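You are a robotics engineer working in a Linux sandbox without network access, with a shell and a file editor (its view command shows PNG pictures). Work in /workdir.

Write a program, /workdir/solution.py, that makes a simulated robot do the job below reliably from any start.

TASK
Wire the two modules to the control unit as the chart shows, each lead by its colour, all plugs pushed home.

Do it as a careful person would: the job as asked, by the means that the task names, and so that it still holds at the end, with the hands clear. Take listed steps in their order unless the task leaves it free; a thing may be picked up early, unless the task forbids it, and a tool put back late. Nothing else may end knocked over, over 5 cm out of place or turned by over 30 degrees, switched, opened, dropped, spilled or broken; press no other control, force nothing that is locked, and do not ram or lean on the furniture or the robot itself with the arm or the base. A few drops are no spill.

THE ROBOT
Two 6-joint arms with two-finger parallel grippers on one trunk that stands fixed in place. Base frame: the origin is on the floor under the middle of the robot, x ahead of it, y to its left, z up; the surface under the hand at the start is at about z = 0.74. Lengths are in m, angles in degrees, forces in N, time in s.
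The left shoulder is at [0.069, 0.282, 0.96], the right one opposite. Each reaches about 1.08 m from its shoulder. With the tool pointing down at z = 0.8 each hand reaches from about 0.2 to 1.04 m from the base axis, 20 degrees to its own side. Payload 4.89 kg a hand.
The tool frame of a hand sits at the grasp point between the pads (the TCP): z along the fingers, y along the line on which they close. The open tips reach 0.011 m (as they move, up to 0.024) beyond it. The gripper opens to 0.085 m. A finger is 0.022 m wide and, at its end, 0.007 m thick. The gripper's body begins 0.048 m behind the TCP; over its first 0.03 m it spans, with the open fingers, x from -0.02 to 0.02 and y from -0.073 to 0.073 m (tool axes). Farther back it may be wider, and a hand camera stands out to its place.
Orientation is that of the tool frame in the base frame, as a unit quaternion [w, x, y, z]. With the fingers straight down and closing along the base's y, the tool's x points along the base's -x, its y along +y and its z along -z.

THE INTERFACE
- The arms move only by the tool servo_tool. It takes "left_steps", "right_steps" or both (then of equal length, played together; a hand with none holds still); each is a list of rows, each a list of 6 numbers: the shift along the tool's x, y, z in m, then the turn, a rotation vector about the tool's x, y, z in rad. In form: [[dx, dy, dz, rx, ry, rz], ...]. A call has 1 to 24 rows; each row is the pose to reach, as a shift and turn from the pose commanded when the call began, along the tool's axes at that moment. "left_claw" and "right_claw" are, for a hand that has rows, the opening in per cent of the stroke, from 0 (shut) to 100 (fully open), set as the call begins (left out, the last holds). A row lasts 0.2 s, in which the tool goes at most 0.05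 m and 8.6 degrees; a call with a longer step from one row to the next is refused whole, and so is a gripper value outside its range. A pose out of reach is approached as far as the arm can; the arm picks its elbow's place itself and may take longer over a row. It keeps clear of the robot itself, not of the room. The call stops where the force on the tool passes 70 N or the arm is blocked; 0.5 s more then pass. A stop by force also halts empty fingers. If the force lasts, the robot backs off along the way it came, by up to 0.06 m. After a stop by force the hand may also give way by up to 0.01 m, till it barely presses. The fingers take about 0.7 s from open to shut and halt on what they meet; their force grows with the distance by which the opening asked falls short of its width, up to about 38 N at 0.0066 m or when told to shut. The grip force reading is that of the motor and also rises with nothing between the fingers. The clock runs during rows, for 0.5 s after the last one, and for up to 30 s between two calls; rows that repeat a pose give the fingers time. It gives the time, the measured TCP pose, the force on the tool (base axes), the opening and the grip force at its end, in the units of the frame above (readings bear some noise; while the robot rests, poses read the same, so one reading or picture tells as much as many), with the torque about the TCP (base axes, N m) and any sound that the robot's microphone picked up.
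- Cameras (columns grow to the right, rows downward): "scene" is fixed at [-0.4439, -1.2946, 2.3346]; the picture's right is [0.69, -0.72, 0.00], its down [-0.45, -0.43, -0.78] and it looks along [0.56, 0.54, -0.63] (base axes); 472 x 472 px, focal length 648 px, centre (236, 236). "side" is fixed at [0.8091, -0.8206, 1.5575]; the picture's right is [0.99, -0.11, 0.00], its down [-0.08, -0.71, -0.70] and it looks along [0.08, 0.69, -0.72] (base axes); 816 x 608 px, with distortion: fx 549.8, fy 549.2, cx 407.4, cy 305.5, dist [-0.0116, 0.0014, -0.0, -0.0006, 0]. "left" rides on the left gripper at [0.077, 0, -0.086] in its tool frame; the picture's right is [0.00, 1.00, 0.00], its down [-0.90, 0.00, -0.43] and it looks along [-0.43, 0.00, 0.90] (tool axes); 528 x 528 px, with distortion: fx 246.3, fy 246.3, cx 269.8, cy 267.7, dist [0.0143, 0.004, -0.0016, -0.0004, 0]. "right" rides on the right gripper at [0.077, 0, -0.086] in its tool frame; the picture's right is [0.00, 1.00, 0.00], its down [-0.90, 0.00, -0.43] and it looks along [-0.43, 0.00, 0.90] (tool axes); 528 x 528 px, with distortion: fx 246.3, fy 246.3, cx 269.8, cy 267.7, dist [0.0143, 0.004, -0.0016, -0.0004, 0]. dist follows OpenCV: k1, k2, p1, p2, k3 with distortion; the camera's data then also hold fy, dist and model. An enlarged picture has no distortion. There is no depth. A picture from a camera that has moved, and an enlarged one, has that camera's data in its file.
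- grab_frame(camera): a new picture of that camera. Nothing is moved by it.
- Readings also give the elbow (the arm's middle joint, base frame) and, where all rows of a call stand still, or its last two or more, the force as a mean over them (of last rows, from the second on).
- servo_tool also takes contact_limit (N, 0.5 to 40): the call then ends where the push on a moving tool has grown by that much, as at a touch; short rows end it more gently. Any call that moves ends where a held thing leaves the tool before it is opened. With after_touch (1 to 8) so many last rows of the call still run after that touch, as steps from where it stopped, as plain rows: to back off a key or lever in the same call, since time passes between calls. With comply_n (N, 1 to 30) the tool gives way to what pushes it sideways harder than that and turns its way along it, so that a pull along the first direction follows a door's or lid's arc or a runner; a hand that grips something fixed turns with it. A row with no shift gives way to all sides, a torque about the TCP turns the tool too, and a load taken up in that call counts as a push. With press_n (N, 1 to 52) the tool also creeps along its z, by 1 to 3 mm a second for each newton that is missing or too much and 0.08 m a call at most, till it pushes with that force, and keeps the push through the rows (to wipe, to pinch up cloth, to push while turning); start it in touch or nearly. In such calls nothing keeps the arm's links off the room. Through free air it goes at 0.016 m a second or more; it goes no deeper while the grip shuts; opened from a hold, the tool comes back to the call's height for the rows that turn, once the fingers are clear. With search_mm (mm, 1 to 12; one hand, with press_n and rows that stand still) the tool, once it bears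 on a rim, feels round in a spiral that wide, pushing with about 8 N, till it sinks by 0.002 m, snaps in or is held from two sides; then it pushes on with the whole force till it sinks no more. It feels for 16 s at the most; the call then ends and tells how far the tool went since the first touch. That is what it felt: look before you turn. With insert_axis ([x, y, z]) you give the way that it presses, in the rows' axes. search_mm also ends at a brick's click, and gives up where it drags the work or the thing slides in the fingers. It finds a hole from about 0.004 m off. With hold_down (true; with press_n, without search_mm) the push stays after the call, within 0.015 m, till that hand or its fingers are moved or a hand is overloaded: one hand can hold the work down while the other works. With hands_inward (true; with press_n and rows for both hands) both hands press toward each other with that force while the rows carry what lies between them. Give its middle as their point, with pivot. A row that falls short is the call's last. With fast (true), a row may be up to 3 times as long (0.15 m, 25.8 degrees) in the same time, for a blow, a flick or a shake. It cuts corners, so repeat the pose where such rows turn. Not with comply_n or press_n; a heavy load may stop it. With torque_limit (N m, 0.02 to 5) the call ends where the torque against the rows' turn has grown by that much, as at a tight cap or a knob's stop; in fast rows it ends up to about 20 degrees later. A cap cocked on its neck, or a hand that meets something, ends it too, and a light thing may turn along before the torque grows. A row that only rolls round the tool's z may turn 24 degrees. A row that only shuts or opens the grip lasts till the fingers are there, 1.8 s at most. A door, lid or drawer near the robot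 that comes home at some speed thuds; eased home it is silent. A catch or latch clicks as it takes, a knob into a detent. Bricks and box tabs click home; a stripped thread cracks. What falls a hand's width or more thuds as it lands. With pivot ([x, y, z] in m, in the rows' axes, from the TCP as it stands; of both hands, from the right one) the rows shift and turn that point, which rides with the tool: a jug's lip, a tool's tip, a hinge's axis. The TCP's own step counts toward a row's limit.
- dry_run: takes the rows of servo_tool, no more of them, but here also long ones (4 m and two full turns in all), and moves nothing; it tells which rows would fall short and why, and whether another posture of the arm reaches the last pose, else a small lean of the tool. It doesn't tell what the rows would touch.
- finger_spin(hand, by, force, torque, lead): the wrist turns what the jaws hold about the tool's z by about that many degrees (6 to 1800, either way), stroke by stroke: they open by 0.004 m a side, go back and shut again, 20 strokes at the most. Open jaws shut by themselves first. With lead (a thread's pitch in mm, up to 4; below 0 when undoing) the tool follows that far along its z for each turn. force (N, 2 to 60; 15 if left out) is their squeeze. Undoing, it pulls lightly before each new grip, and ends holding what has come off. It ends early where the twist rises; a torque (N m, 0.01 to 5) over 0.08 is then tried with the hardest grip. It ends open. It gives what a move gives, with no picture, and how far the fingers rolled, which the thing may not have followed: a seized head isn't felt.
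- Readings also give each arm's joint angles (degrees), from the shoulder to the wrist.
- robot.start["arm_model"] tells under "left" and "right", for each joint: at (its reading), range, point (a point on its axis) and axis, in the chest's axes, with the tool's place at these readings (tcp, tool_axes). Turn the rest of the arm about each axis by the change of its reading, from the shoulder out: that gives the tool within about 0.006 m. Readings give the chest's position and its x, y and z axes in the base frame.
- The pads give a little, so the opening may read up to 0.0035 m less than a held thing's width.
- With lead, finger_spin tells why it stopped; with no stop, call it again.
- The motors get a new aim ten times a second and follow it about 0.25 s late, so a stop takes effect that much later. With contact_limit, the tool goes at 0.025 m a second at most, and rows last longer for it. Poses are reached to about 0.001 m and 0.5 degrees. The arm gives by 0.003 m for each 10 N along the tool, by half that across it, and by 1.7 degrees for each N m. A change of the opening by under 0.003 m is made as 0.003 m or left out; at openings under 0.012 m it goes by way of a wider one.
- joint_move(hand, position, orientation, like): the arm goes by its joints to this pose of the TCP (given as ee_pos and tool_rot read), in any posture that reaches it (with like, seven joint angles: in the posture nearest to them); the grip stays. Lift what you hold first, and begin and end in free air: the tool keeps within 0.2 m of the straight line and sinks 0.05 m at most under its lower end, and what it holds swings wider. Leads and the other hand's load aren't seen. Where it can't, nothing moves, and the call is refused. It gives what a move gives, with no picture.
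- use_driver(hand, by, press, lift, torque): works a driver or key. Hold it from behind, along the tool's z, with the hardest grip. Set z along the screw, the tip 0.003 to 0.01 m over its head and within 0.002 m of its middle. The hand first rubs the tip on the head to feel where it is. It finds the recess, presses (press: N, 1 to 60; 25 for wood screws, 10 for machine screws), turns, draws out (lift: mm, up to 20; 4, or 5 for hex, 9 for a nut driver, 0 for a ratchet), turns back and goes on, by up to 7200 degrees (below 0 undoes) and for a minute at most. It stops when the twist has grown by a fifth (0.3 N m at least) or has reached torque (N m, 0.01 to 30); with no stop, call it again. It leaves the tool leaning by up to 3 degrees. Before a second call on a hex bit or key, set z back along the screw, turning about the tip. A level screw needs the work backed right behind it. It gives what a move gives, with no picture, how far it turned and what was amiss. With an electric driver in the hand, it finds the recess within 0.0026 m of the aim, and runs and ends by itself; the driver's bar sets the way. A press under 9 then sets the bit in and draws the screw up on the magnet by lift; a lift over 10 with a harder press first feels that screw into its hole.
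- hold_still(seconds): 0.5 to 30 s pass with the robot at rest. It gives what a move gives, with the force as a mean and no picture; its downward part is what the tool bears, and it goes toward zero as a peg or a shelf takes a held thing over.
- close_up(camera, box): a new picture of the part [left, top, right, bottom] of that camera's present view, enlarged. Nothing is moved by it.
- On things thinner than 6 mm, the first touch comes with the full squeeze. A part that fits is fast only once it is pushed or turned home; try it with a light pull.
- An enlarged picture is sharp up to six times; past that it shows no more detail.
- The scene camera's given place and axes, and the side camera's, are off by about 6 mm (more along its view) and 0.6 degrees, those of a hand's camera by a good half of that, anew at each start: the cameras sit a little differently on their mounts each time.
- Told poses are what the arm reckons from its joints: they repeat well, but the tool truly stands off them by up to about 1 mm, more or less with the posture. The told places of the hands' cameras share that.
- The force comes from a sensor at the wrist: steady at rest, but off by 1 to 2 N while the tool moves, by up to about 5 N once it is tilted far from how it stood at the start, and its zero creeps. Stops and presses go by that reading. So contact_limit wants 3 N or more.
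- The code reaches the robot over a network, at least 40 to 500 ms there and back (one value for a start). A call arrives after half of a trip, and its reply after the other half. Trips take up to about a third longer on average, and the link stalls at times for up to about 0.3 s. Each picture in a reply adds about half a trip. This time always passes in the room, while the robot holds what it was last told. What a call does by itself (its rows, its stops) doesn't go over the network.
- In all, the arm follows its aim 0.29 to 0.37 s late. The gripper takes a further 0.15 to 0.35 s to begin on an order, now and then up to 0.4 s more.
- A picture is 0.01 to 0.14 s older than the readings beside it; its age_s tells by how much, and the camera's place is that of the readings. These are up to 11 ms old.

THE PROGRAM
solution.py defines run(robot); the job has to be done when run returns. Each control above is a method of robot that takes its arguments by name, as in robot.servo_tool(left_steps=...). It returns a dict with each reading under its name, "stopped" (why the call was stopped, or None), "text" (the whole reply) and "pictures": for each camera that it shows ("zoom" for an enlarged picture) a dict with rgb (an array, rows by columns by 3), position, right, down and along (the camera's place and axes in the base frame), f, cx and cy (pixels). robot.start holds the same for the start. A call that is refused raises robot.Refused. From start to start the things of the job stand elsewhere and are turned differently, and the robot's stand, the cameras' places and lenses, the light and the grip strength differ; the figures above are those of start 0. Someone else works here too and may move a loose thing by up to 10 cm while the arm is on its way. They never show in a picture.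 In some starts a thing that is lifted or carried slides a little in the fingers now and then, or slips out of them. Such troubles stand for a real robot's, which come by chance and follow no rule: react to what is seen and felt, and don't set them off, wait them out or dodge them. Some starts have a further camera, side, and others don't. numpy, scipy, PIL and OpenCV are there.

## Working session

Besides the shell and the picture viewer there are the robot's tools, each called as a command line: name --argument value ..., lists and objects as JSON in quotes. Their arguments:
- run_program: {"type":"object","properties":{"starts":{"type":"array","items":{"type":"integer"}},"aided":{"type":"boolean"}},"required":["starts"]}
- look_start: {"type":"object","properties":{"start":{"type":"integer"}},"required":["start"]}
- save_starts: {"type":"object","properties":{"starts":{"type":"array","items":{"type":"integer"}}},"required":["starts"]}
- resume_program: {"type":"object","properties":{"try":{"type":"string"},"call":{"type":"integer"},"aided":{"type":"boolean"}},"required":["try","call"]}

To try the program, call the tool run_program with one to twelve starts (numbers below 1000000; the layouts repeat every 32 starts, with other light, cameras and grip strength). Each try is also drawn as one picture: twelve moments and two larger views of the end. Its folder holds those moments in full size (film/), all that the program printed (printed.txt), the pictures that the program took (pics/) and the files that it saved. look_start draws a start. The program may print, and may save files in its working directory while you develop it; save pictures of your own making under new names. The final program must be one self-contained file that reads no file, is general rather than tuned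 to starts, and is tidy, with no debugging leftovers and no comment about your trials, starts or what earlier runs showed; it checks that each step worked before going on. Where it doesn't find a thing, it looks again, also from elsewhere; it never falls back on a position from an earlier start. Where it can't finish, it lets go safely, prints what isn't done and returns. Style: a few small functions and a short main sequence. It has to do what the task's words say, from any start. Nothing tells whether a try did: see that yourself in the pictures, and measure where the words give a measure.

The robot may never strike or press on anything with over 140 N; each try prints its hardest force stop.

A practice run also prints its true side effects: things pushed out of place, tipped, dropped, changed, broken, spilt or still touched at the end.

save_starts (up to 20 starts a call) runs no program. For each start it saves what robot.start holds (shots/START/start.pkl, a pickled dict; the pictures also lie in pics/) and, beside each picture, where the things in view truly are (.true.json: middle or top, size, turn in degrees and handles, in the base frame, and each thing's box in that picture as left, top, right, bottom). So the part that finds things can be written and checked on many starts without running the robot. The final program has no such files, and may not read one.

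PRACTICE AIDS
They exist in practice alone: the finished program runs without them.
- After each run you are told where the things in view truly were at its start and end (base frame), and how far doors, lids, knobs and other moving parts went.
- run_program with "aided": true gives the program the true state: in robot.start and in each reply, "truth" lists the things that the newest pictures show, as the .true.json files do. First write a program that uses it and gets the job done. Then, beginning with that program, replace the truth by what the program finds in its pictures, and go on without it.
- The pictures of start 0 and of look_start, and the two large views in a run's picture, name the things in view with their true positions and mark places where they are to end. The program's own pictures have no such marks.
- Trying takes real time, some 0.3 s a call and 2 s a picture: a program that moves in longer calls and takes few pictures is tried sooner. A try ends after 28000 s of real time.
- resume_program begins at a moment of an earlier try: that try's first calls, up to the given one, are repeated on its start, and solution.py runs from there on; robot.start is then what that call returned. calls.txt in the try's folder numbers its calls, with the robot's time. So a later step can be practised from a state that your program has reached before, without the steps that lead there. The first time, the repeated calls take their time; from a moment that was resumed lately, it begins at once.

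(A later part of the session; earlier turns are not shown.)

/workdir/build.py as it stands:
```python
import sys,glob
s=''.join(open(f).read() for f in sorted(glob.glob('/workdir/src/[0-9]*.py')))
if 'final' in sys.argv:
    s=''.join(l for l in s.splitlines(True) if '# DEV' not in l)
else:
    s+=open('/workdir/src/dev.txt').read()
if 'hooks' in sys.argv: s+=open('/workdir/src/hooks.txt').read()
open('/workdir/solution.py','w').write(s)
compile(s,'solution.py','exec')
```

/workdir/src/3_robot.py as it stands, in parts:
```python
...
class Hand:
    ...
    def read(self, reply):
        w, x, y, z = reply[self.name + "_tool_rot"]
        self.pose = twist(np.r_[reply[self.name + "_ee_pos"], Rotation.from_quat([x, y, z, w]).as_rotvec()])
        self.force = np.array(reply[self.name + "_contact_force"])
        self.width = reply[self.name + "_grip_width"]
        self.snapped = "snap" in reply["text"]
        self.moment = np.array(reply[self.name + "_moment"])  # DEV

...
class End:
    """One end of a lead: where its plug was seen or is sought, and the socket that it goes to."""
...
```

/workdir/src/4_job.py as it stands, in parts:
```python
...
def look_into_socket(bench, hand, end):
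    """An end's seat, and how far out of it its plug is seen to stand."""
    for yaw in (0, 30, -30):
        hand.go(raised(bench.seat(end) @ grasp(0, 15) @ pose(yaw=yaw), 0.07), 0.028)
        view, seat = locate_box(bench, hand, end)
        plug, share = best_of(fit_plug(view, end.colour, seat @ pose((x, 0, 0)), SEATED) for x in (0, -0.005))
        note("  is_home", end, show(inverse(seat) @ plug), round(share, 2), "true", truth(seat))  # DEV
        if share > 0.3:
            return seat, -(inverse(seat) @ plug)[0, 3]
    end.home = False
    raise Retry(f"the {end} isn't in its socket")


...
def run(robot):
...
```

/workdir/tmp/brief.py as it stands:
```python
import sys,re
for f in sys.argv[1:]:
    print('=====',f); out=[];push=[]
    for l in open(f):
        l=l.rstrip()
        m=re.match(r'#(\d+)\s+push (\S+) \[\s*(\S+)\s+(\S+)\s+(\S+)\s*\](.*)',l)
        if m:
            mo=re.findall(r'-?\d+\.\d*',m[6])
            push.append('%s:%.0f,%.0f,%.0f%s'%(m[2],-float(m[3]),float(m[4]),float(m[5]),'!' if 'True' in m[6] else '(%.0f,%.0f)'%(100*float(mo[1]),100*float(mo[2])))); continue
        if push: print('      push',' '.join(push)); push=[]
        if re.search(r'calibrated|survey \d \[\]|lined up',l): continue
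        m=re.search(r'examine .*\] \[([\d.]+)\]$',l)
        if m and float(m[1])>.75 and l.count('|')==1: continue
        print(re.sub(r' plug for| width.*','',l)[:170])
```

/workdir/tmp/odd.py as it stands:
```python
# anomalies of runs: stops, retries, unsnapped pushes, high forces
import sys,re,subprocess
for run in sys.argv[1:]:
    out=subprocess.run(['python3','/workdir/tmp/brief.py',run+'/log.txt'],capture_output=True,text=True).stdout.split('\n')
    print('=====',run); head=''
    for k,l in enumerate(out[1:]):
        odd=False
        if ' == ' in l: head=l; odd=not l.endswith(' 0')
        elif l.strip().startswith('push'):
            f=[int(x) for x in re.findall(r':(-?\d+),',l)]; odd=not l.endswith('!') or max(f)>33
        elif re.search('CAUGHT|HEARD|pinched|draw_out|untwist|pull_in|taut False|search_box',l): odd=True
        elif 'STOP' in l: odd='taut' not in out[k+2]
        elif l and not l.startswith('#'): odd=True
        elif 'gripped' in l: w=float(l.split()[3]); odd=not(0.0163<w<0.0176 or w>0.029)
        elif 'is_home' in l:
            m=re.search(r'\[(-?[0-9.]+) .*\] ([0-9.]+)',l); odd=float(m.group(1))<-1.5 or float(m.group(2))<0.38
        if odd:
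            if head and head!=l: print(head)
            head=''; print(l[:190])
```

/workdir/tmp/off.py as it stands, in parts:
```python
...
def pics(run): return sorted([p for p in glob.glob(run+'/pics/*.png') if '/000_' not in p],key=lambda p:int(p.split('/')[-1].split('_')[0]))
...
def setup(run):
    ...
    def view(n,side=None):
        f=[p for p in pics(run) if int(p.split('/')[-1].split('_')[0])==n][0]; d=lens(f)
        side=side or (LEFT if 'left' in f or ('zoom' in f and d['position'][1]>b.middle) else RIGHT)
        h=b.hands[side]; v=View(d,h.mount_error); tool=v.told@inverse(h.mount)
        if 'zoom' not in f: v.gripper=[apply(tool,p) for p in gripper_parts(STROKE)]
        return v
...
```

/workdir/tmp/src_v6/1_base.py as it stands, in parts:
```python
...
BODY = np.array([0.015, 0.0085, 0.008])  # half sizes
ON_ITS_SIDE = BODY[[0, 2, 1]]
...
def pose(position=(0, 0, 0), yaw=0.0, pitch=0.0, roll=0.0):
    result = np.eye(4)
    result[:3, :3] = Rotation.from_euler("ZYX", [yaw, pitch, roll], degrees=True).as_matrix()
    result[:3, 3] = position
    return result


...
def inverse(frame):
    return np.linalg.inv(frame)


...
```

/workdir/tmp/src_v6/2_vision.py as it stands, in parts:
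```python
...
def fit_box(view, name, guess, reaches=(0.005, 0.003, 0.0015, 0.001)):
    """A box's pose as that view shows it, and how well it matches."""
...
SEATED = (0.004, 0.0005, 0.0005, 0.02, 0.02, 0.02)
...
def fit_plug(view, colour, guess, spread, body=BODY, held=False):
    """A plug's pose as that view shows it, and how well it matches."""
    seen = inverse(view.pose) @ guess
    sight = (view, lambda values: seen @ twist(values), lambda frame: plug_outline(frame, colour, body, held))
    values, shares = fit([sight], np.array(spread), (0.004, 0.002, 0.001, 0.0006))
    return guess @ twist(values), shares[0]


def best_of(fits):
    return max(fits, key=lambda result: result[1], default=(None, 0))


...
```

View /workdir/tmp/m.png

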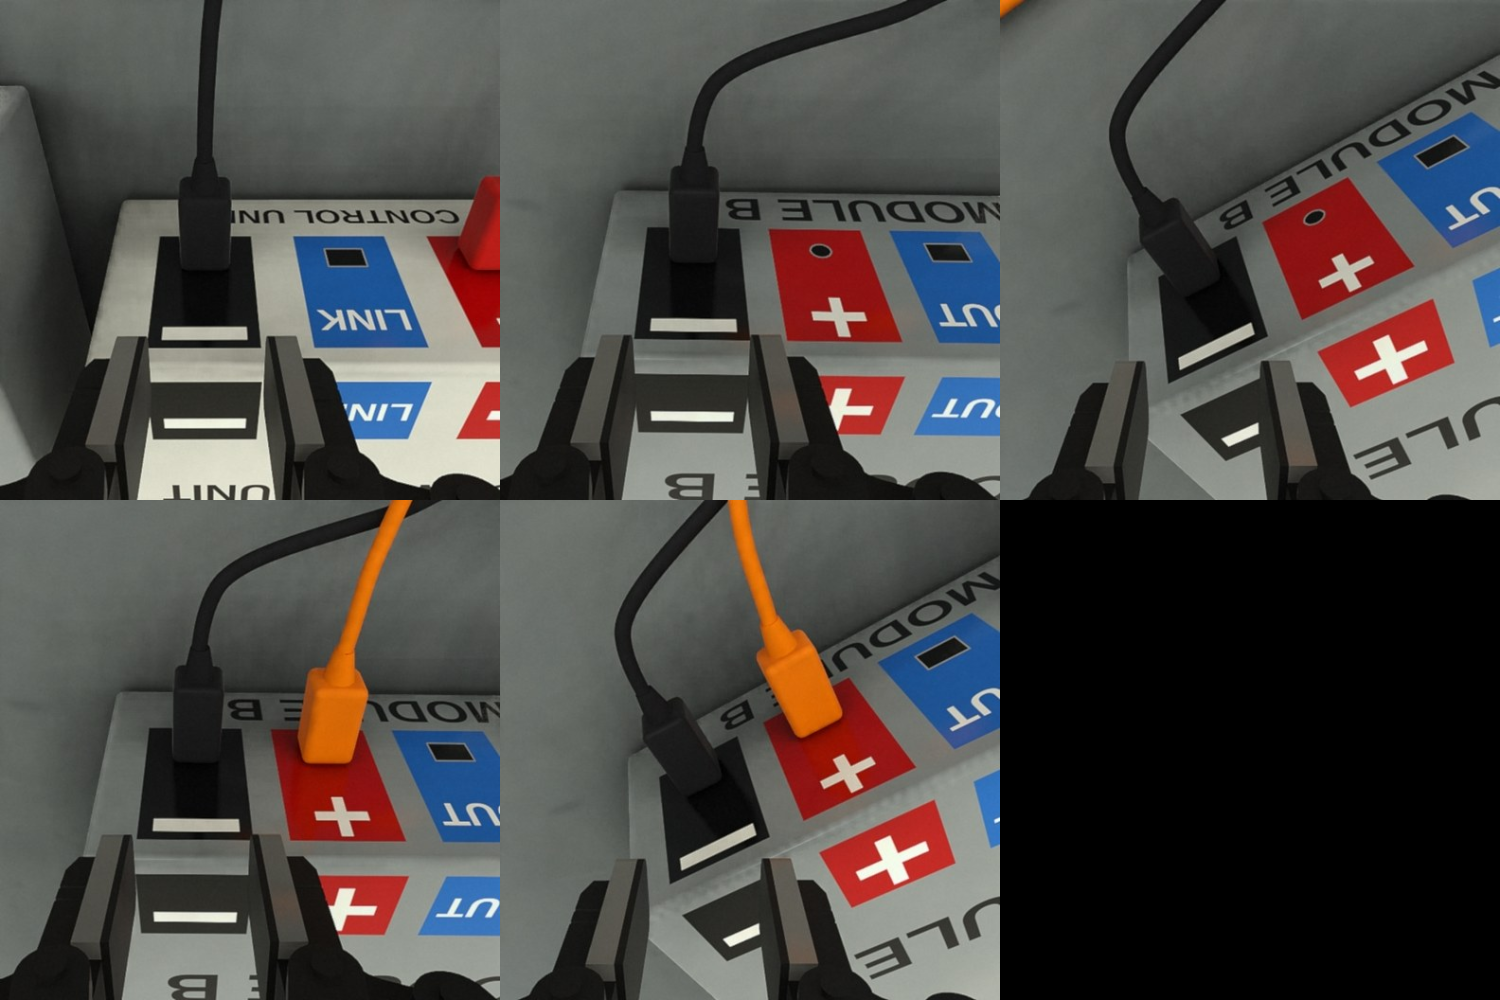

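```bash
cd /workdir && grep "is_home black" runs/01[2-8]_*/log.txt | awk '{for(i=1;i<=NF;i++) if($i=="true" && $(i-1)<0.34) print}' | cut -c6-140; cat > tmp/seated.py <<'EOF'
import sys;sys.path.insert(0,'/workdir/tmp')
from off import *
import re,warnings; warnings.simplefilter('ignore')
from multiprocessing import Pool
def one(run):
    import io,contextlib
    with contextlib.redirect_stdout(io.StringIO()): b,view=setup(run)
    rows=[]; log=open(run+'/log.txt').read()
    for m in re.finditer(r'#(\d+)   is_home (\w+) plug for (\w+) (\S+) \[.*?\] ([0-9.]+)',log):
        n,colour,box,sock=int(m.group(1)),*m.group(2,3,4)
        if colour=='black': end=End('black',1,box,sock); there=True
        elif colour=='red' and box=='A' and n<170: end=End('black',1,'A','-'); there=False
        else: continue
        try: v=view(n)
        except IndexError: continue
        if not there:   # the true view is centred on that socket, too, so compare like with like
            pass
        seen,sh=fit_box(v,box,b.boxes[box])
        if sh<0.2: continue
        seat=end.seat(seen)
        r=[best_of(fit_plug(v,'black',seat@pose((x,0,0)),SEATED,body) for x in (0,-0.005)) for body in (BODY,ON_ITS_SIDE)]
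        rows.append((there,run[5:],n,round(r[0][1],2),round(r[1][1],2),[round(1000*(inverse(seat)@p)[0,3],1) for p,_ in r]))
    return rows
if __name__=='__main__':
    rows=sum(Pool(2).map(one,sorted(glob.glob('runs/01[578]_*'))),[])
    T=[r for r in rows if r[0]]; F=[r for r in rows if not r[0]]
    print(len(T),len(F))
    for r in sorted(T,key=lambda r:r[3])[:12]: print(r)
    for r in sorted(F,key=lambda r:-max(r[3:5]))[:5]: print(r)
EOF
ls runs/018_start99/pics | sed -n 60,64p; time python3 tmp/seated.py 2>&1 | sed 's/np.float64//g'
```

```text
014_start75/log.txt:#513   is_home black plug for B - [-2.6 0.8 -0.4|-1 1 -0] 0.08 true <-1.9 3.8 -1.3 tilt 93>
014_start75/log.txt:#515   is_home black plug for B - [-2.1 1.5 -0.8|-1 0 0] 0.11 true <-2.0 4.0 -1.5 tilt 93>
014_start75/log.txt:#517   is_home black plug for B - [-8.0 1.0 0.3|0 -0 -1] 0.09 true <-1.7 3.7 -1.4 tilt 93>
014_start79/log.txt:#180   is_home black plug for B - [-2.8 2.5 -0.5|-2 0 2] 0.2 true <-5.8 1.3 -1.1 tilt 92>
014_start79/log.txt:#182   is_home black plug for B - [-2.3 1.4 -1.0|-1 1 -1] 0.15 true <-5.9 1.4 -1.2 tilt 92>
014_start79/log.txt:#195   is_home black plug for B - [-0.4 0.1 -0.7|-1 -0 1] 0.25 true <-0.7 -1.0 0.1 tilt 91>
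014_start79/log.txt:#470   is_home black plug for B - [-0.3 1.8 -0.7|-0 -1 1] 0.28 true <-0.8 0.1 -0.1 tilt 90>
015_start75/log.txt:#541   is_home black plug for B - [-2.9 0.8 -0.1|-2 0 0] 0.07 true <-2.1 3.5 -0.8 tilt 93>
015_start75/log.txt:#543   is_home black plug for B - [-2.6 1.7 -0.3|-0 -0 1] 0.09 true <-2.3 3.8 -1.6 tilt 93>
015_start75/log.txt:#545   is_home black plug for B - [-3.1 1.4 0.3|0 -0 0] 0.08 true <-1.8 3.3 -1.2 tilt 93>
017_start20/log.txt:#476   is_home black plug for B - [-0.0 0.4 -0.6|-3 -0 0] 0.25 true <-0.5 0.3 0.3 tilt 90>
017_start52/log.txt:#223   is_home black plug for B - [-4.4 1.2 0.0|-3 -1 -0] 0.28 true <-4.3 1.8 0.4 tilt 89>
017_start52/log.txt:#225   is_home black plug for B - [-2.8 1.3 -0.8|-3 -0 -5] 0.33 true <-4.0 1.9 0.4 tilt 89>
017_start52/log.txt:#236   is_home black plug for B - [0.3 -0.3 -0.6|-1 -0 -0] 0.25 true <-0.3 0.9 0.3 tilt 90>
017_start52/log.txt:#423   is_home black plug for B - [0.3 0.3 -0.5|-1 -0 4] 0.3 true <0.1 1.0 0.2 tilt 90>
018_start99/log.txt:#215   is_home black plug for B - [0.2 0.5 -0.6|1 -0 -1] 0.22 true <-1.1 0.0 0.0 tilt 89>
018_start99/log.txt:#405   is_home black plug for B - [0.1 0.9 -0.6|-0 -1 -1] 0.28 true <-0.8 1.1 -0.3 tilt 90>
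104_left.png
107_right.json
107_right.png
110_left.json
110_left.png
11 1
(True, '015_start76', 614, (0.0), (0.0), [(-0.0), (-0.0)])
(True, '018_start104', 166, (0.05), (0.07), [(-7.3), (-7.4)])
(True, '015_start71', 233, (0.08), (0.05), [(-5.7), (-6.0)])
(True, '017_start76', 605, (0.18), (0.18), [(21.9), (23.0)])
(True, '018_start96', 244, (0.29), (0.29), [(22.8), (23.5)])
(True, '018_start104', 379, (0.45), (0.47), [(-0.2), (-0.4)])
(True, '018_start105', 423, (0.48), (0.47), [(0.2), (0.4)])
(True, '018_start97', 369, (0.48), (0.47), [(0.1), (0.0)])
(True, '017_start22', 395, (0.52), (0.53), [(-0.0), (0.0)])
(True, '015_start73', 399, (0.53), (0.52), [(0.1), (-0.3)])
(True, '015_start74', 404, (0.58), (0.52), [(-0.5), (-1.1)])
(False, '015_start72', 109, (0.02), (0.02), [(-0.0), (-0.0)])
real	1m19.457s
user	2m32.942s
sys	0m0.685s
```

```bash
cd /workdir && ls runs/018_start99/calls | wc -l; ls runs/018_start99/pics/*.png | grep -v /000 | wc -l; python3 - <<'EOF'
s=open('tmp/seated.py').read()
s=s.replace("    rows=[]; log","    order=dict(zip(sorted(int(f[-7:-4]) for f in glob.glob(run+'/calls/*.jpg')),[int(p.split('/')[-1].split('_')[0]) for p in pics(run)]))\n    rows=[]; log")
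s=s.replace("try: v=view(n)\n        except IndexError","try: v=view(order[n])\n        except (IndexError,KeyError)")
open('tmp/seated.py','w').write(s)
EOF
time python3 tmp/seated.py 2>&1 | sed 's/np.float64//g'
```

```text
114
114
133 33
(True, '015_start75', 541, (0.07), (0.12), [(-2.9), (-3.5)])
(True, '015_start75', 545, (0.08), (0.08), [(-3.1), (-3.4)])
(True, '015_start75', 543, (0.09), (0.11), [(-2.6), (-2.9)])
(True, '018_start99', 215, (0.22), (0.52), [(0.2), (0.2)])
(True, '017_start20', 476, (0.25), (0.5), [(-0.0), (-0.0)])
(True, '017_start52', 223, (0.28), (0.65), [(-4.4), (-3.9)])
(True, '018_start99', 405, (0.28), (0.43), [(0.1), (0.1)])
(True, '017_start52', 423, (0.3), (0.38), [(0.3), (0.3)])
(True, '017_start52', 225, (0.33), (0.5), [(-2.8), (-4.1)])
(True, '017_start20', 274, (0.35), (0.58), [(0.4), (0.4)])
(True, '017_start20', 478, (0.38), (0.42), [(0.1), (0.1)])
(True, '018_start99', 407, (0.38), (0.42), [(0.3), (0.2)])
(False, '015_start66', 144, (0.08), (0.06), [(-3.6), (-3.9)])
(False, '015_start71', 128, (0.08), (0.08), [(-3.6), (-3.9)])
(False, '017_start20', 158, (0.06), (0.08), [(-3.2), (-3.7)])
(False, '018_start105', 132, (0.06), (0.08), [(-3.3), (-3.7)])
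(False, '018_start19', 127, (0.05), (0.08), [(-3.1), (-3.5)])
real	0m18.116s
user	0m34.239s
sys	0m0.311s
```

```bash
cd /workdir && python3 - <<'EOF'
p='src/4_job.py'; s=open(p).read()
old='''        plug, share = best_of(fit_plug(view, end.colour, seat @ pose((x, 0, 0)), SEATED) for x in (0, -0.005))
'''
new='''        plug, share = best_of(fit_plug(view, end.colour, seat @ pose((x, 0, 0)), SEATED, body)
                              for x in (0, -0.005) for body in (BODY, ON_ITS_SIDE))
'''
assert old in s; s=s.replace(old,new)
open(p,'w').write(s)
EOF
python3 build.py; python3 tmp/odd.py runs/018_start76 | cut -c1-150 | head -50
```

```text
===== runs/018_start76
#103 == connect red A + 0
#115    STOP left stopped in row 1 (left hand): the force on the tool changed  [0.4 1.1 0.5]
#211 == connect orange A - 0
#218    STOP left stopped in row 4 (left hand): the force on the tool changed  [-0.2 -0.4  0.5]
#282 == connect blue A OUT 0
#284    STOP left stopped in row 3 (left hand): the held thing left the tool;  [ 0.   0.4 -0.9]
stopped in row 3 (left hand): the held thing left the tool; the commanded pose is now the measured one
the blue A OUT slipped out
#286 == connect blue A OUT 1
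#360 == HOOK overhang 0.22
#371 == connect orange B + 0
#404   pull_in orange B + [622.0 104.6 743.0|-155 0 0] 0.14 0.003 [570.6 95.1 600.4|180 45 180]
#407    HEARD heard: thud
#439   pull_in orange B + [622.0 195.6 743.0|174 0 0] 0.14 0.0377 [571.1 198.4 600.6|180 45 180]
#474   pull_in orange B + [622.0 183.1 743.0|176 0 0] 0.14 0.0 [570.9 185.8 599.7|180 45 -180]
#478   pull_in orange B + [622.0 183.1 743.0|176 0 0] 0.08 0.0041 [570.7 184.3 660.4|180 45 -180]
the orange B + isn't seen
#480 == connect orange B + 1
#506    STOP left stopped in row 2 (left hand): the force on the tool changed  [ 1.4 -0.6  2.8]
the orange B + isn't where it was
#516 == connect orange B + 2
the orange B + isn't where it was
#521 == connect orange B + 3
#531    STOP left stopped in row 6 (left hand): the force on the tool changed  [-0.4  0.2  2. ]
#533   pinched 0.0081 [0.7 0.0 -3.7|0 0 -0]
#534    STOP left stopped in row 1 (left hand): the force on the tool changed  [6.  0.3 1.2]
#534    CAUGHT left [6.  0.3 1.2] 0 5
the left hand was caught on its way
#554 == connect orange B + 0
#565    STOP left stopped in row 5 (left hand): the force on the tool changed  [1.  0.5 1.9]
#567   pinched 0.0037 [0.4 0.0 -4.4|0 0 -0]
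#570   draw_out orange B + [711.6 201.9 740.0|-110 0 0] [-0.077  0.092] [0.635 0.257]
#581   pinched 0.0041 [0.4 0.1 0.1|0 0 0]
#584   draw_out orange B + [634.0 292.9 740.0|-99 0 0] [0.037 0.065] [0.668 0.32 ]
#597   pinched 0.0041 [-0.1 0.1 -0.3|-0 0 -0]
#600   draw_out orange B + [669.0 348.6 740.0|-103 0 0] [0.036 0.027] [0.697 0.339]
#609   gripped left 0.0233 off [0.4 -0.3 0.1|-0 0 0] [-0.2  0.6  1.3] yaw 0 tilt 25 tips 9.1
the fingers didn't close squarely on the orange B +
#612    STOP left stopped in row 2 (left hand): the force on the tool changed  [-0.4  0.2  1.2]
#615 == connect orange B + 1
```

run_program --starts '[106,107,108,109,110,111,112,113,117,119,121,122]' --aided true

```text
start 106: the program ran to its end; ended at 782 s after 417 calls; force stops 0; side effects: none; picture: runs/019_start106/film.png
truly, at the start (base frame, m): red lead middle [0.925, 0.386, 0.744]; red plug middle [0.828, 0.413, 0.748], turned 94.0 degrees; red plug middle [0.832, 0.344, 0.748], turned 94.0 degrees; blue lead middle [0.769, -0.01, 0.743]; blue plug middle [0.741, 0.275, 0.748], turned 5.0 degrees; blue plug middle [0.796, -0.295, 0.748], turned -175.0 degrees; black lead middle [0.859, -0.529, 0.744]; black plug middle [0.805, -0.443, 0.748], turned 53.0 degrees; black plug middle [0.762, -0.499, 0.748], turned 53.0 degrees; blue lead middle [0.694, -0.003, 0.743]; blue plug middle [0.683, 0.283, 0.748], turned 2.0 degrees; blue plug middle [0.706, -0.29, 0.748], turned -178.0 degrees; orange lead middle [0.723, -0.129, 0.744]; orange plug middle [0.785, 0.148, 0.748], turned -19.0 degrees; orange plug middle [0.682, -0.411, 0.748], turned 172.0 degrees; second string module middle [0.951, -0.276, 0.786], turned -91.0 degrees
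truly, at the end (base frame, m): red lead middle [0.759, 0.053, 0.765]; red plug middle [0.853, -0.013, 0.782], turned -94.0 degrees; red plug middle [0.844, 0.127, 0.783], turned -82.0 degrees; blue lead middle [0.724, -0.025, 0.756]; blue plug middle [0.839, 0.172, 0.783], turned -82.0 degrees; blue plug middle [0.838, -0.207, 0.783], turned -91.0 degrees; black lead middle [0.768, -0.224, 0.771]; black plug middle [0.834, -0.341, 0.783], turned -93.0 degrees; black plug middle [0.85, -0.114, 0.783], turned -91.0 degrees; blue lead middle [0.707, 0.069, 0.759]; blue plug middle [0.834, 0.217, 0.783], turned -82.0 degrees; blue plug middle [0.854, -0.064, 0.783], turned -92.0 degrees; orange lead middle [0.728, -0.109, 0.76]; orange plug middle [0.85, 0.083, 0.783], turned -82.0 degrees; orange plug middle [0.835, -0.297, 0.783], turned -91.0 degrees
 #417 real time 02:17:03 1116 {servo_tool: 973, grab_frame: 26, close_up: 59}

start 107: the program ran to its end; ended at 857 s after 410 calls; force stops 0; side effects: none; picture: runs/019_start107/film.png
truly, at the start (base frame, m): red lead middle [1.035, 0.38, 0.744]; red plug middle [0.946, 0.428, 0.748], turned 82.0 degrees; red plug middle [0.936, 0.359, 0.748], turned 82.0 degrees; blue lead middle [0.812, -0.017, 0.743]; blue plug middle [0.812, 0.27, 0.748], turned 0.0 degrees; blue plug middle [0.81, -0.303, 0.748], turned 180.0 degrees; black lead middle [1.007, -0.409, 0.744]; black plug middle [0.908, -0.383, 0.748], turned 96.0 degrees; black plug middle [0.915, -0.453, 0.748], turned 96.0 degrees; blue lead middle [0.67, 0.041, 0.743]; blue plug middle [0.681, 0.328, 0.748], turned -2.0 degrees; blue plug middle [0.659, -0.245, 0.748], turned 178.0 degrees; orange lead middle [0.76,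 0.019, 0.743]; orange plug middle [0.76, 0.304, 0.748], turned 0.0 degrees; orange plug middle [0.762, -0.265, 0.748], turned -180.0 degrees; second string module middle [0.941, -0.222, 0.786], turned -93.0 degrees
truly, at the end (base frame, m): red lead middle [0.76, 0.117, 0.765]; red plug middle [0.856, 0.05, 0.783], turned -91.0 degrees; red plug middle [0.843, 0.193, 0.783], turned -85.0 degrees; blue lead middle [0.723, 0.044, 0.758]; blue plug middle [0.843, 0.238, 0.783], turned -86.0 degrees; blue plug middle [0.831, -0.149, 0.783], turned -93.0 degrees; black lead middle [0.766, -0.161, 0.771]; black plug middle [0.823, -0.283, 0.783], turned -95.0 degrees; black plug middle [0.855, -0.051, 0.783], turned -88.0 degrees; blue lead middle [0.713, 0.135, 0.759]; blue plug middle [0.84, 0.283, 0.783], turned -86.0 degrees; blue plug middle [0.857, 0.0, 0.783], turned -90.0 degrees; orange lead middle [0.726, -0.043, 0.758]; orange plug middle [0.846, 0.148, 0.783], turned -86.0 degrees; orange plug middle [0.825, -0.239, 0.783], turned -93.0 degrees
 #410 real time 02:17:36 1178 {servo_tool: 1011, grab_frame: 34, close_up: 76}

start 108: the program ran to its end; ended at 801 s after 371 calls; force stops 0; side effects: none; picture: runs/019_start108/film.png
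truly, at the start (base frame, m): red lead middle [1.007, 0.431, 0.744]; red plug middle [0.934, 0.502, 0.748], turned 66.0 degrees; red plug middle [0.906, 0.438, 0.748], turned 66.0 degrees; blue lead middle [0.723, -0.043, 0.744]; blue plug middle [0.814, 0.225, 0.748], turned -27.0 degrees; blue plug middle [0.675, -0.323, 0.748], turned 171.0 degrees; black lead middle [0.865, -0.329, 0.744]; black plug middle [0.765, -0.347, 0.748], turned 121.0 degrees; black plug middle [0.801, -0.408, 0.748], turned 121.0 degrees; blue lead middle [0.681, 0.068, 0.743]; blue plug middle [0.676, 0.355, 0.748], turned 3.0 degrees; blue plug middle [0.669, -0.218, 0.748], turned 175.0 degrees; orange lead middle [0.771, 0.06, 0.743]; orange plug middle [0.753, 0.34, 0.748], turned -6.0 degrees; orange plug middle [0.801, -0.221, 0.748], turned -178.0 degrees; first string module middle [0.965, 0.26, 0.786], turned -86.0 degrees
truly, at the end (base frame, m): red lead middle [0.763, 0.162, 0.765]; red plug middle [0.856, 0.1, 0.783], turned -91.0 degrees; red plug middle [0.851, 0.23, 0.783], turned -85.0 degrees; blue lead middle [0.726, 0.077, 0.759]; blue plug middle [0.85, 0.275, 0.783], turned -86.0 degrees; blue plug middle [0.824, -0.105, 0.783], turned -88.0 degrees; black lead middle [0.771, -0.116, 0.773]; black plug middle [0.827, -0.239, 0.783], turned -91.0 degrees; black plug middle [0.855, -0.001, 0.783], turned -89.0 degrees; blue lead middle [0.715, 0.18, 0.758]; blue plug middle [0.847, 0.32, 0.783], turned -86.0 degrees; blue plug middle [0.857, 0.05, 0.783], turned -90.0 degrees; orange lead middle [0.729, -0.006, 0.758]; orange plug middle [0.854, 0.185, 0.783], turned -86.0 degrees; orange plug middle [0.826, -0.195, 0.783], turned -88.0 degrees
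 #371 real time 02:17:20 1101 {servo_tool: 954, grab_frame: 27, close_up: 65}

start 109: the program ran to its end; ended at 904 s after 434 calls; force stops 0; side effects: none; picture: runs/019_start109/film.png
truly, at the start (base frame, m): red lead middle [0.984, 0.437, 0.744]; red plug middle [0.885, 0.415, 0.748], turned 123.0 degrees; red plug middle [0.923, 0.356, 0.748], turned 123.0 degrees; blue lead middle [0.821, -0.01, 0.743]; blue plug middle [0.837, 0.276, 0.748], turned -3.0 degrees; blue plug middle [0.803, -0.296, 0.748], turned 177.0 degrees; black lead middle [0.909, -0.426, 0.744]; black plug middle [0.812, -0.396, 0.748], turned 93.0 degrees; black plug middle [0.816, -0.466, 0.748], turned 93.0 degrees; blue lead middle [0.781, 0.091, 0.743]; blue plug middle [0.771, 0.377, 0.748], turned 3.0 degrees; blue plug middle [0.774, -0.196, 0.748], turned 175.0 degrees; orange lead middle [0.709, 0.024, 0.743]; orange plug middle [0.744, 0.307, 0.748], turned -7.0 degrees; orange plug middle [0.677, -0.259, 0.748], turned 173.0 degrees
truly, at the end (base frame, m): red lead middle [0.762, 0.124, 0.765]; red plug middle [0.853, 0.061, 0.783], turned -93.0 degrees; red plug middle [0.852, 0.189, 0.782], turned -86.0 degrees; blue lead middle [0.737, 0.037, 0.762]; blue plug middle [0.853, 0.234, 0.783], turned -88.0 degrees; blue plug middle [0.856, -0.135, 0.783], turned -94.0 degrees; black lead middle [0.772, -0.15, 0.77]; black plug middle [0.843, -0.269, 0.783], turned -98.0 degrees; black plug middle [0.849, -0.04, 0.783], turned -91.0 degrees; blue lead middle [0.715, 0.14, 0.758]; blue plug middle [0.851, 0.279, 0.783], turned -88.0 degrees; blue plug middle [0.853, 0.011, 0.783], turned -92.0 degrees; orange lead middle [0.735,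 -0.027, 0.762]; orange plug middle [0.854, 0.144, 0.783], turned -88.0 degrees; orange plug middle [0.847, -0.225, 0.783], turned -94.0 degrees
 #434 real time 02:17:03 1248 {servo_tool: 1086, grab_frame: 31, close_up: 74}

start 110: the program ran to its end; ended at 771 s after 416 calls; force stops 0; side effects: none; picture: runs/019_start110/film.png
truly, at the start (base frame, m): red lead middle [0.936, 0.391, 0.744]; red plug middle [0.846, 0.437, 0.748], turned 83.0 degrees; red plug middle [0.837, 0.367, 0.748], turned 83.0 degrees; blue lead middle [0.779, 0.067, 0.743]; blue plug middle [0.762, 0.352, 0.748], turned 3.0 degrees; blue plug middle [0.794, -0.22, 0.748], turned -177.0 degrees; black lead middle [1.026, -0.385, 0.744]; black plug middle [0.928, -0.413, 0.748], turned 126.0 degrees; black plug middle [0.969, -0.469, 0.748], turned 126.0 degrees; blue lead middle [0.682, 0.024, 0.743]; blue plug middle [0.687, 0.311, 0.748], turned 1.0 degrees; blue plug middle [0.677, -0.262, 0.748], turned 179.0 degrees; orange lead middle [0.736, -0.05, 0.743]; orange plug middle [0.679, 0.229, 0.748], turned 13.0 degrees; orange plug middle [0.795, -0.328, 0.748], turned -168.0 degrees; first string module middle [0.928, 0.223, 0.786], turned -84.0 degrees
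truly, at the end (base frame, m): red lead middle [0.727, 0.121, 0.765]; red plug middle [0.82, 0.057, 0.783], turned -94.0 degrees; red plug middle [0.815, 0.189, 0.783], turned -83.0 degrees; blue lead middle [0.709, 0.043, 0.759]; blue plug middle [0.812, 0.234, 0.783], turned -84.0 degrees; blue plug middle [0.841, -0.134, 0.783], turned -98.0 degrees; black lead middle [0.738, -0.149, 0.769]; black plug middle [0.817, -0.265, 0.783], turned -103.0 degrees; black plug middle [0.813, -0.044, 0.783], turned -92.0 degrees; blue lead middle [0.675, 0.139, 0.759]; blue plug middle [0.808, 0.279, 0.783], turned -84.0 degrees; blue plug middle [0.818, 0.007, 0.783], turned -94.0 degrees; orange lead middle [0.703, -0.035, 0.759]; orange plug middle [0.82, 0.144, 0.783], turned -84.0 degrees; orange plug middle [0.825, -0.222, 0.783], turned -100.0 degrees
 #416 real time 02:17:03 1154 {servo_tool: 1014, grab_frame: 24, close_up: 55}

start 111: the program ran to its end; ended at 762 s after 402 calls; force stops 0; side effects: none; picture: runs/019_start111/film.png
truly, at the start (base frame, m): red lead middle [0.912, 0.481, 0.744]; red plug middle [0.812, 0.461, 0.748], turned 121.0 degrees; red plug middle [0.848, 0.401, 0.748], turned 121.0 degrees; blue lead middle [0.79, 0.077, 0.743]; blue plug middle [0.767, 0.362, 0.748], turned 4.0 degrees; blue plug middle [0.811, -0.209, 0.748], turned -176.0 degrees; black lead middle [1.022, -0.455, 0.744]; black plug middle [0.94, -0.394, 0.748], turned 73.0 degrees; black plug middle [0.92, -0.461, 0.748], turned 73.0 degrees; blue lead middle [0.67, 0.016, 0.743]; blue plug middle [0.665, 0.303, 0.748], turned 1.0 degrees; blue plug middle [0.675, -0.27, 0.748], turned -179.0 degrees; orange lead middle [0.762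, -0.079, 0.743]; orange plug middle [0.763, 0.206, 0.748], turned 0.0 degrees; orange plug middle [0.764, -0.363, 0.748], turned -180.0 degrees
truly, at the end (base frame, m): red lead middle [0.737, 0.117, 0.766]; red plug middle [0.83, 0.047, 0.783], turned -88.0 degrees; red plug middle [0.82, 0.195, 0.783], turned -88.0 degrees; blue lead middle [0.729, 0.044, 0.759]; blue plug middle [0.821, 0.24, 0.783], turned -89.0 degrees; blue plug middle [0.857, -0.149, 0.783], turned -92.0 degrees; black lead middle [0.771, -0.171, 0.769]; black plug middle [0.854, -0.284, 0.783], turned -93.0 degrees; black plug middle [0.835, -0.054, 0.783], turned -86.0 degrees; blue lead middle [0.694, 0.135, 0.758]; blue plug middle [0.821, 0.285, 0.783], turned -89.0 degrees; blue plug middle [0.834, -0.004, 0.783], turned -87.0 degrees; orange lead middle [0.73, -0.047, 0.76]; orange plug middle [0.82, 0.15, 0.783], turned -89.0 degrees; orange plug middle [0.855, -0.24, 0.783], turned -90.0 degrees
 #402 real time 02:17:18 1103 {servo_tool: 975, grab_frame: 23, close_up: 53}

start 112: the program ran to its end; ended at 770 s after 403 calls; force stops 0; side effects: none; picture: runs/019_start112/film.png
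truly, at the start (base frame, m): red lead middle [1.055, 0.444, 0.744]; red plug middle [0.954, 0.436, 0.748], turned 115.0 degrees; red plug middle [0.983, 0.372, 0.748], turned 115.0 degrees; blue lead middle [0.786, 0.114, 0.743]; blue plug middle [0.744, 0.397, 0.748], turned 8.0 degrees; blue plug middle [0.826, -0.17, 0.748], turned -172.0 degrees; black lead middle [1.036, -0.379, 0.744]; black plug middle [0.934, -0.373, 0.748], turned 107.0 degrees; black plug middle [0.955, -0.44, 0.748], turned 107.0 degrees; blue lead middle [0.678, 0.055, 0.743]; blue plug middle [0.65, 0.34, 0.748], turned 6.0 degrees; blue plug middle [0.705, -0.23, 0.748], turned -174.0 degrees; orange lead middle [0.739, -0.127, 0.743]; orange plug middle [0.747, 0.157, 0.748], turned -1.0 degrees; orange plug middle [0.734, -0.412, 0.748], turned 179.0 degrees
truly, at the end (base frame, m): red lead middle [0.758, 0.103, 0.764]; red plug middle [0.855, 0.05, 0.782], turned -90.0 degrees; red plug middle [0.842, 0.174, 0.783], turned -79.0 degrees; blue lead middle [0.727, 0.025, 0.758]; blue plug middle [0.835, 0.218, 0.783], turned -79.0 degrees; blue plug middle [0.856, -0.15, 0.783], turned -90.0 degrees; black lead middle [0.783, -0.168, 0.771]; black plug middle [0.854, -0.285, 0.783], turned -91.0 degrees; black plug middle [0.855, -0.051, 0.783], turned -89.0 degrees; blue lead middle [0.704, 0.116, 0.759]; blue plug middle [0.826, 0.262, 0.783], turned -79.0 degrees; blue plug middle [0.857, 0.0, 0.783], turned -90.0 degrees; orange lead middle [0.735, -0.062, 0.76]; orange plug middle [0.851, 0.13, 0.783], turned -79.0 degrees; orange plug middle [0.855, -0.24, 0.783], turned -90.0 degrees
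the right hand was caught on its way
the left hand was caught on its way #403 real time 02:17:20 1124 {servo_tool: 992, grab_frame: 22, close_up: 55}

start 113: the program ran to its end; ended at 838 s after 411 calls; force stops 0; side effects: none; picture: runs/019_start113/film.png
truly, at the start (base frame, m): red lead middle [0.996, 0.394, 0.744]; red plug middle [0.899, 0.423, 0.748], turned 93.0 degrees; red plug middle [0.903, 0.353, 0.748], turned 93.0 degrees; blue lead middle [0.776, 0.087, 0.743]; blue plug middle [0.781, 0.373, 0.748], turned -1.0 degrees; blue plug middle [0.77, -0.199, 0.748], turned 179.0 degrees; black lead middle [0.935, -0.431, 0.744]; black plug middle [0.844, -0.384, 0.748], turned 83.0 degrees; black plug middle [0.835, -0.454, 0.748], turned 83.0 degrees; blue lead middle [0.722, 0.063, 0.743]; blue plug middle [0.738, 0.349, 0.748], turned -5.0 degrees; blue plug middle [0.709, -0.223, 0.748], turned 177.0 degrees; orange lead middle [0.747, -0.094, 0.743]; orange plug middle [0.738, 0.19, 0.748], turned 2.0 degrees; orange plug middle [0.758, -0.379, 0.748], turned -178.0 degrees
truly, at the end (base frame, m): red lead middle [0.742, 0.123, 0.766]; red plug middle [0.833, 0.051, 0.783], turned -92.0 degrees; red plug middle [0.83, 0.196, 0.783], turned -87.0 degrees; blue lead middle [0.725, 0.042, 0.759]; blue plug middle [0.831, 0.242, 0.783], turned -88.0 degrees; blue plug middle [0.835, -0.153, 0.783], turned -91.0 degrees; black lead middle [0.76, -0.168, 0.771]; black plug middle [0.832, -0.288, 0.783], turned -92.0 degrees; black plug middle [0.83, -0.05, 0.783], turned -89.0 degrees; blue lead middle [0.697, 0.14, 0.759]; blue plug middle [0.83, 0.287, 0.783], turned -89.0 degrees; blue plug middle [0.833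, 0.001, 0.783], turned -91.0 degrees; orange lead middle [0.724, -0.046, 0.761]; orange plug middle [0.831, 0.152, 0.783], turned -88.0 degrees; orange plug middle [0.832, -0.244, 0.784], turned -90.0 degrees
 #411 real time 02:17:36 1169 {servo_tool: 1010, grab_frame: 30, close_up: 66}

start 117: the program ran to its end; ended at 773 s after 419 calls; force stops 0; side effects: none; picture: runs/019_start117/film.png
truly, at the start (base frame, m): red lead middle [0.989, 0.379, 0.744]; red plug middle [0.888, 0.392, 0.748], turned 102.0 degrees; red plug middle [0.903, 0.324, 0.748], turned 102.0 degrees; blue lead middle [0.778, 0.026, 0.745]; blue plug middle [0.805, 0.309, 0.748], turned -8.0 degrees; blue plug middle [0.761, -0.258, 0.748], turned 177.0 degrees; black lead middle [0.943, -0.433, 0.744]; black plug middle [0.847, -0.399, 0.748], turned 91.0 degrees; black plug middle [0.848, -0.469, 0.748], turned 91.0 degrees; blue lead middle [0.718, 0.081, 0.743]; blue plug middle [0.724, 0.367, 0.748], turned -1.0 degrees; blue plug middle [0.713, -0.206, 0.748], turned 179.0 degrees; orange lead middle [0.78, -0.158, 0.745]; orange plug middle [0.808, 0.123, 0.748], turned -8.0 degrees; orange plug middle [0.758, -0.441, 0.748], turned 175.0 degrees; first string module middle [0.939, 0.171, 0.786], turned -89.0 degrees
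truly, at the end (base frame, m): red lead middle [0.731, 0.087, 0.762]; red plug middle [0.819, 0.021, 0.783], turned -97.0 degrees; red plug middle [0.824, 0.146, 0.782], turned -87.0 degrees; blue lead middle [0.72, 0.009, 0.761]; blue plug middle [0.825, 0.191, 0.783], turned -89.0 degrees; blue plug middle [0.838, -0.188, 0.783], turned -93.0 degrees; black lead middle [0.754, -0.2, 0.768]; black plug middle [0.832, -0.323, 0.783], turned -94.0 degrees; black plug middle [0.807, -0.079, 0.783], turned -95.0 degrees; blue lead middle [0.681, 0.109, 0.759]; blue plug middle [0.824, 0.236, 0.783], turned -89.0 degrees; blue plug middle [0.815, -0.029, 0.783], turned -97.0 degrees; orange lead middle [0.734, -0.095, 0.766]; orange plug middle [0.825, 0.1, 0.783], turned -87.0 degrees; orange plug middle [0.832, -0.278, 0.784], turned -92.0 degrees
 #419 real time 02:17:38 1170 {servo_tool: 1035, grab_frame: 24, close_up: 48}

start 119: the program ran to its end; ended at 682 s after 361 calls; force stops 0; side effects: none; picture: runs/019_start119/film.png
truly, at the start (base frame, m): red lead middle [1.006, 0.412, 0.744]; red plug middle [0.92, 0.466, 0.748], turned 78.0 degrees; red plug middle [0.905, 0.398, 0.748], turned 78.0 degrees; blue lead middle [0.776, 0.057, 0.743]; blue plug middle [0.743, 0.341, 0.748], turned 6.0 degrees; blue plug middle [0.808, -0.228, 0.748], turned -174.0 degrees; black lead middle [0.943, -0.392, 0.744]; black plug middle [0.844, -0.367, 0.748], turned 96.0 degrees; black plug middle [0.851, -0.436, 0.748], turned 96.0 degrees; blue lead middle [0.723, 0.111, 0.744]; blue plug middle [0.696, 0.394, 0.748], turned 13.0 degrees; blue plug middle [0.688, -0.171, 0.748], turned 166.0 degrees; orange lead middle [0.731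, -0.061, 0.743]; orange plug middle [0.666, 0.211, 0.748], turned 5.0 degrees; orange plug middle [0.755, -0.336, 0.748], turned 166.0 degrees
truly, at the end (base frame, m): red lead middle [0.761, 0.122, 0.767]; red plug middle [0.855, 0.05, 0.783], turned -91.0 degrees; red plug middle [0.845, 0.199, 0.783], turned -87.0 degrees; blue lead middle [0.749, 0.037, 0.756]; blue plug middle [0.848, 0.245, 0.783], turned -90.0 degrees; blue plug middle [0.856, -0.15, 0.783], turned -90.0 degrees; black lead middle [0.782, -0.167, 0.771]; black plug middle [0.854, -0.285, 0.783], turned -92.0 degrees; black plug middle [0.855, -0.051, 0.783], turned -88.0 degrees; blue lead middle [0.719, 0.144, 0.757]; blue plug middle [0.848, 0.29, 0.783], turned -90.0 degrees; blue plug middle [0.857, 0.0, 0.783], turned -90.0 degrees; orange lead middle [0.742, -0.044, 0.762]; orange plug middle [0.846, 0.155, 0.783], turned -90.0 degrees; orange plug middle [0.855, -0.24, 0.783], turned -90.0 degrees
 #361 real time 02:17:19 1044 {servo_tool: 924, grab_frame: 19, close_up: 54}

start 121: the program ran to its end; ended at 922 s after 476 calls; force stops 0; side effects: none; picture: runs/019_start121/film.png
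truly, at the start (base frame, m): red lead middle [1.054, 0.367, 0.744]; red plug middle [0.983, 0.431, 0.748], turned 61.0 degrees; red plug middle [0.949, 0.37, 0.748], turned 61.0 degrees; blue lead middle [0.8, 0.158, 0.743]; blue plug middle [0.816, 0.444, 0.748], turned -3.0 degrees; blue plug middle [0.783, -0.128, 0.748], turned 177.0 degrees; black lead middle [0.915, -0.397, 0.744]; black plug middle [0.816, -0.372, 0.748], turned 96.0 degrees; black plug middle [0.824, -0.442, 0.748], turned 96.0 degrees; blue lead middle [0.818, 0.062, 0.743]; blue plug middle [0.83, 0.349, 0.748], turned -2.0 degrees; blue plug middle [0.806, -0.224, 0.748], turned 178.0 degrees; orange lead middle [0.71, -0.096, 0.743]; orange plug middle [0.737, 0.188, 0.748], turned -5.0 degrees; orange plug middle [0.684, -0.38, 0.748], turned 175.0 degrees
truly, at the end (base frame, m): red lead middle [0.75, 0.128, 0.766]; red plug middle [0.824, 0.058, 0.783], turned -96.0 degrees; red plug middle [0.854, 0.194, 0.782], turned -88.0 degrees; blue lead middle [0.746, 0.044, 0.76]; blue plug middle [0.856, 0.24, 0.783], turned -90.0 degrees; blue plug middle [0.856, -0.15, 0.783], turned -90.0 degrees; black lead middle [0.768, -0.166, 0.772]; black plug middle [0.854, -0.285, 0.783], turned -92.0 degrees; black plug middle [0.815, -0.043, 0.783], turned -93.0 degrees; blue lead middle [0.723, 0.114, 0.761]; blue plug middle [0.857, 0.284, 0.783], turned -89.0 degrees; blue plug middle [0.821, 0.007, 0.783], turned -95.0 degrees; orange lead middle [0.743, -0.045, 0.768]; orange plug middle [0.855, 0.15, 0.783], turned -90.0 degrees; orange plug middle [0.855, -0.24, 0.783], turned -90.0 degrees
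 #476 real time 02:17:38 1363 {servo_tool: 1198, grab_frame: 33, close_up: 62}

start 122: the program ran to its end; ended at 810 s after 412 calls; force stops 0; side effects: none; picture: runs/019_start122/film.png
truly, at the start (base frame, m): red lead middle [0.917, 0.374, 0.744]; red plug middle [0.823, 0.413, 0.748], turned 87.0 degrees; red plug middle [0.82, 0.343, 0.748], turned 87.0 degrees; blue lead middle [0.78, -0.011, 0.743]; blue plug middle [0.759, 0.274, 0.748], turned 4.0 degrees; blue plug middle [0.799, -0.297, 0.748], turned -176.0 degrees; black lead middle [1.006, -0.424, 0.744]; black plug middle [0.905, -0.407, 0.748], turned 100.0 degrees; black plug middle [0.918, -0.476, 0.748], turned 100.0 degrees; blue lead middle [0.688, -0.063, 0.743]; blue plug middle [0.682, 0.223, 0.748], turned 1.0 degrees; blue plug middle [0.694, -0.35, 0.748], turned -179.0 degrees; orange lead middle [0.727, -0.013, 0.743]; orange plug middle [0.72, 0.272, 0.748], turned 2.0 degrees; orange plug middle [0.737, -0.297, 0.748], turned -178.0 degrees
truly, at the end (base frame, m): red lead middle [0.751, 0.058, 0.764]; red plug middle [0.855, 0.0, 0.783], turned -90.0 degrees; red plug middle [0.823, 0.138, 0.782], turned -83.0 degrees; blue lead middle [0.724, -0.016, 0.761]; blue plug middle [0.82, 0.183, 0.783], turned -84.0 degrees; blue plug middle [0.84, -0.188, 0.783], turned -92.0 degrees; black lead middle [0.77, -0.209, 0.771]; black plug middle [0.837, -0.323, 0.783], turned -92.0 degrees; black plug middle [0.855, -0.101, 0.783], turned -89.0 degrees; blue lead middle [0.701, 0.079, 0.759]; blue plug middle [0.815, 0.228, 0.783], turned -84.0 degrees; blue plug middle [0.857, -0.051, 0.783], turned -90.0 degrees; orange lead middle [0.717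, -0.094, 0.762]; orange plug middle [0.828, 0.094, 0.783], turned -84.0 degrees; orange plug middle [0.838, -0.278, 0.783], turned -91.0 degrees
 #412 real time 02:17:04 1215 {servo_tool: 1074, grab_frame: 26, close_up: 57}
```

```bash
cd /workdir; python3 tmp/odd.py runs/019_* | cut -c1-170; grep -B8 -A3 "caught on its" runs/019_start112/log.txt | cut -c1-190
```

```text
===== runs/019_start106
#82 == connect red unit + 0
      push 6.3:7,2,3(3,-0) 4.9:11,0,3(-2,-2) 4.2:17,2,4(4,-1) 1.7:21,2,4(1,0) -1.6:19,2,2(1,3) -7.4:12,3,0(-3,3)
#122   is_home red unit + [-3.2 -1.0 0.2|3 0 0] 0.95 true <-3.9 -1.6 0.8 tilt 88>
#143 == connect red A + 0
#152   gripped left 0.0179 off [0.5 0.2 -1.0|-0 -0 0] [ 0.1 -0.3  0.8] yaw 0 tilt 15 tips 7.8
===== runs/019_start107
#119 == connect red A + 0
#128   gripped left 0.0185 off [0.8 0.1 -0.9|0 0 -0] [-1.5 -1.   3.7] yaw 0 tilt 15 tips 7.7
      push 4.6:3,3,0(8,-1) 3.2:9,2,2(8,-0) 2.5:14,1,3(4,-2) 2.0:23,1,5(-1,-4) 1.6:30,2,6(0,-2) 0.8:36,2,5(-7,-6) -1.1:37,0,4(-12,-8) -4.5:36,-1,2(-4,-4)
#148   is_home red A + [-6.2 -1.2 -0.0|3 -0 -0] 0.89 true <-6.8 -1.6 -0.9 tilt 92>
===== runs/019_start108
===== runs/019_start109
#187 == connect black B - 0
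      push 6.0:7,-3,4(-1,4) 5.0:14,-2,4(-3,4) 3.9:19,-1,5(14,6) 3.3:25,-0,5(7,3) 2.3:31,-1,5(10,7) -1.3:30,-1,4(-7,4) -3.0:33,-2,4(-3,3) -5.8:31,-4,3(1,7)
#285 == connect blue B IN 0
      push 6.5:8,-2,1(-2,2) 4.0:8,0,1(4,0) 3.6:17,-2,3(-8,-2) 3.5:25,-1,5(-12,-7) -0.7:21,2,1(-21,-5) -2.7:22,5,-0(-24,-4) -4.1:25,3,0(-13,-2)
#304   is_home blue B IN [-4.5 -0.9 -0.2|2 -0 -0] 0.97 true <-4.1 -1.8 -1.1 tilt 91>
===== runs/019_start110
#84 == connect red unit + 0
      push 5.5:3,2,0(2,1) 3.9:10,2,1(-6,-3) 2.6:12,3,0(1,-2) 1.5:19,4,2(-8,-1) -1.7:19,5,2(-6,-3) -4.6:19,6,2(-9,-5)
#126   is_home red unit + [-4.5 -0.7 -0.2|2 -1 0] 0.95 true <-5.0 -0.1 -0.0 tilt 91>
===== runs/019_start111
#219 == take_first_blue_lead blue A OUT 0
#249   pinched 0.008 [-0.1 0.3 -0.1|-0 0 0]
#252   draw_out blue B IN [703.0 -152.8 740.0|-114 0 0] [0.012 0.027] [ 0.703 -0.153]
===== runs/019_start112
#297 == give_slack blue A IN 0
#298    STOP right stopped in row 2 (right hand): the force on the tool changed [0.7 0.4 0.3]
#298    CAUGHT right [0.7 0.4 0.3] 1 5
the right hand was caught on its way
#300    STOP left stopped in row 4 (left hand): the force on the tool changed  [ 2.  -5.  -0.8]
#300    CAUGHT left [ 2.  -5.  -0.8] 3 5
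the left hand was caught on its way
===== runs/019_start113
===== runs/019_start117
===== runs/019_start119
===== runs/019_start121
===== runs/019_start122
#290   gripped left 0.0168 off [-0.0 0.0 0.4|-0 0 -0] [ 1.9 -0.7 -0.4] yaw 0 tilt 15 tips 1.2
#291 survey 1 [] {orange: [([736.2 -342.1 747.7|-85 3 -1], 0.97)], blue: [([704.1 -226.9 747.4|-78 -1 6], 0.79)]}
#293   examine blue plug for unit LINK [704.1 -226.8 749.1|-77 1 0] [0.97]
#295   examine blue plug for unit LINK [704.2 -226.9 749.8|-77 1 -0] [0.95]
#297   gripped right 0.0172 off [-0.3 0.9 -1.0|0 0 -0] [-2.5 -0.4  3.7] yaw 0 tilt 15 tips 2.5
#297 == give_slack blue plug for A IN 0
#298    STOP right stopped in row 2 (right hand): the force on the tool changed [0.7 0.4 0.3]
#298    CAUGHT right [0.7 0.4 0.3] 1 5
the right hand was caught on its way
#300    STOP left stopped in row 4 (left hand): the force on the tool changed  [ 2.  -5.  -0.8]
#300    CAUGHT left [ 2.  -5.  -0.8] 3 5
the left hand was caught on its way
#308 == connect blue plug for unit LINK 0
#311 survey 1 [] {orange: [([762.3 -330.6 747.9|109 -1 0], 0.84)], blue: [([676.5 -226.8 746.1|-76 3 4], 0.95)]}
#313   examine blue plug for unit LINK [675.0 -225.4 748.4|-79 -0 -0] [0.95]
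```

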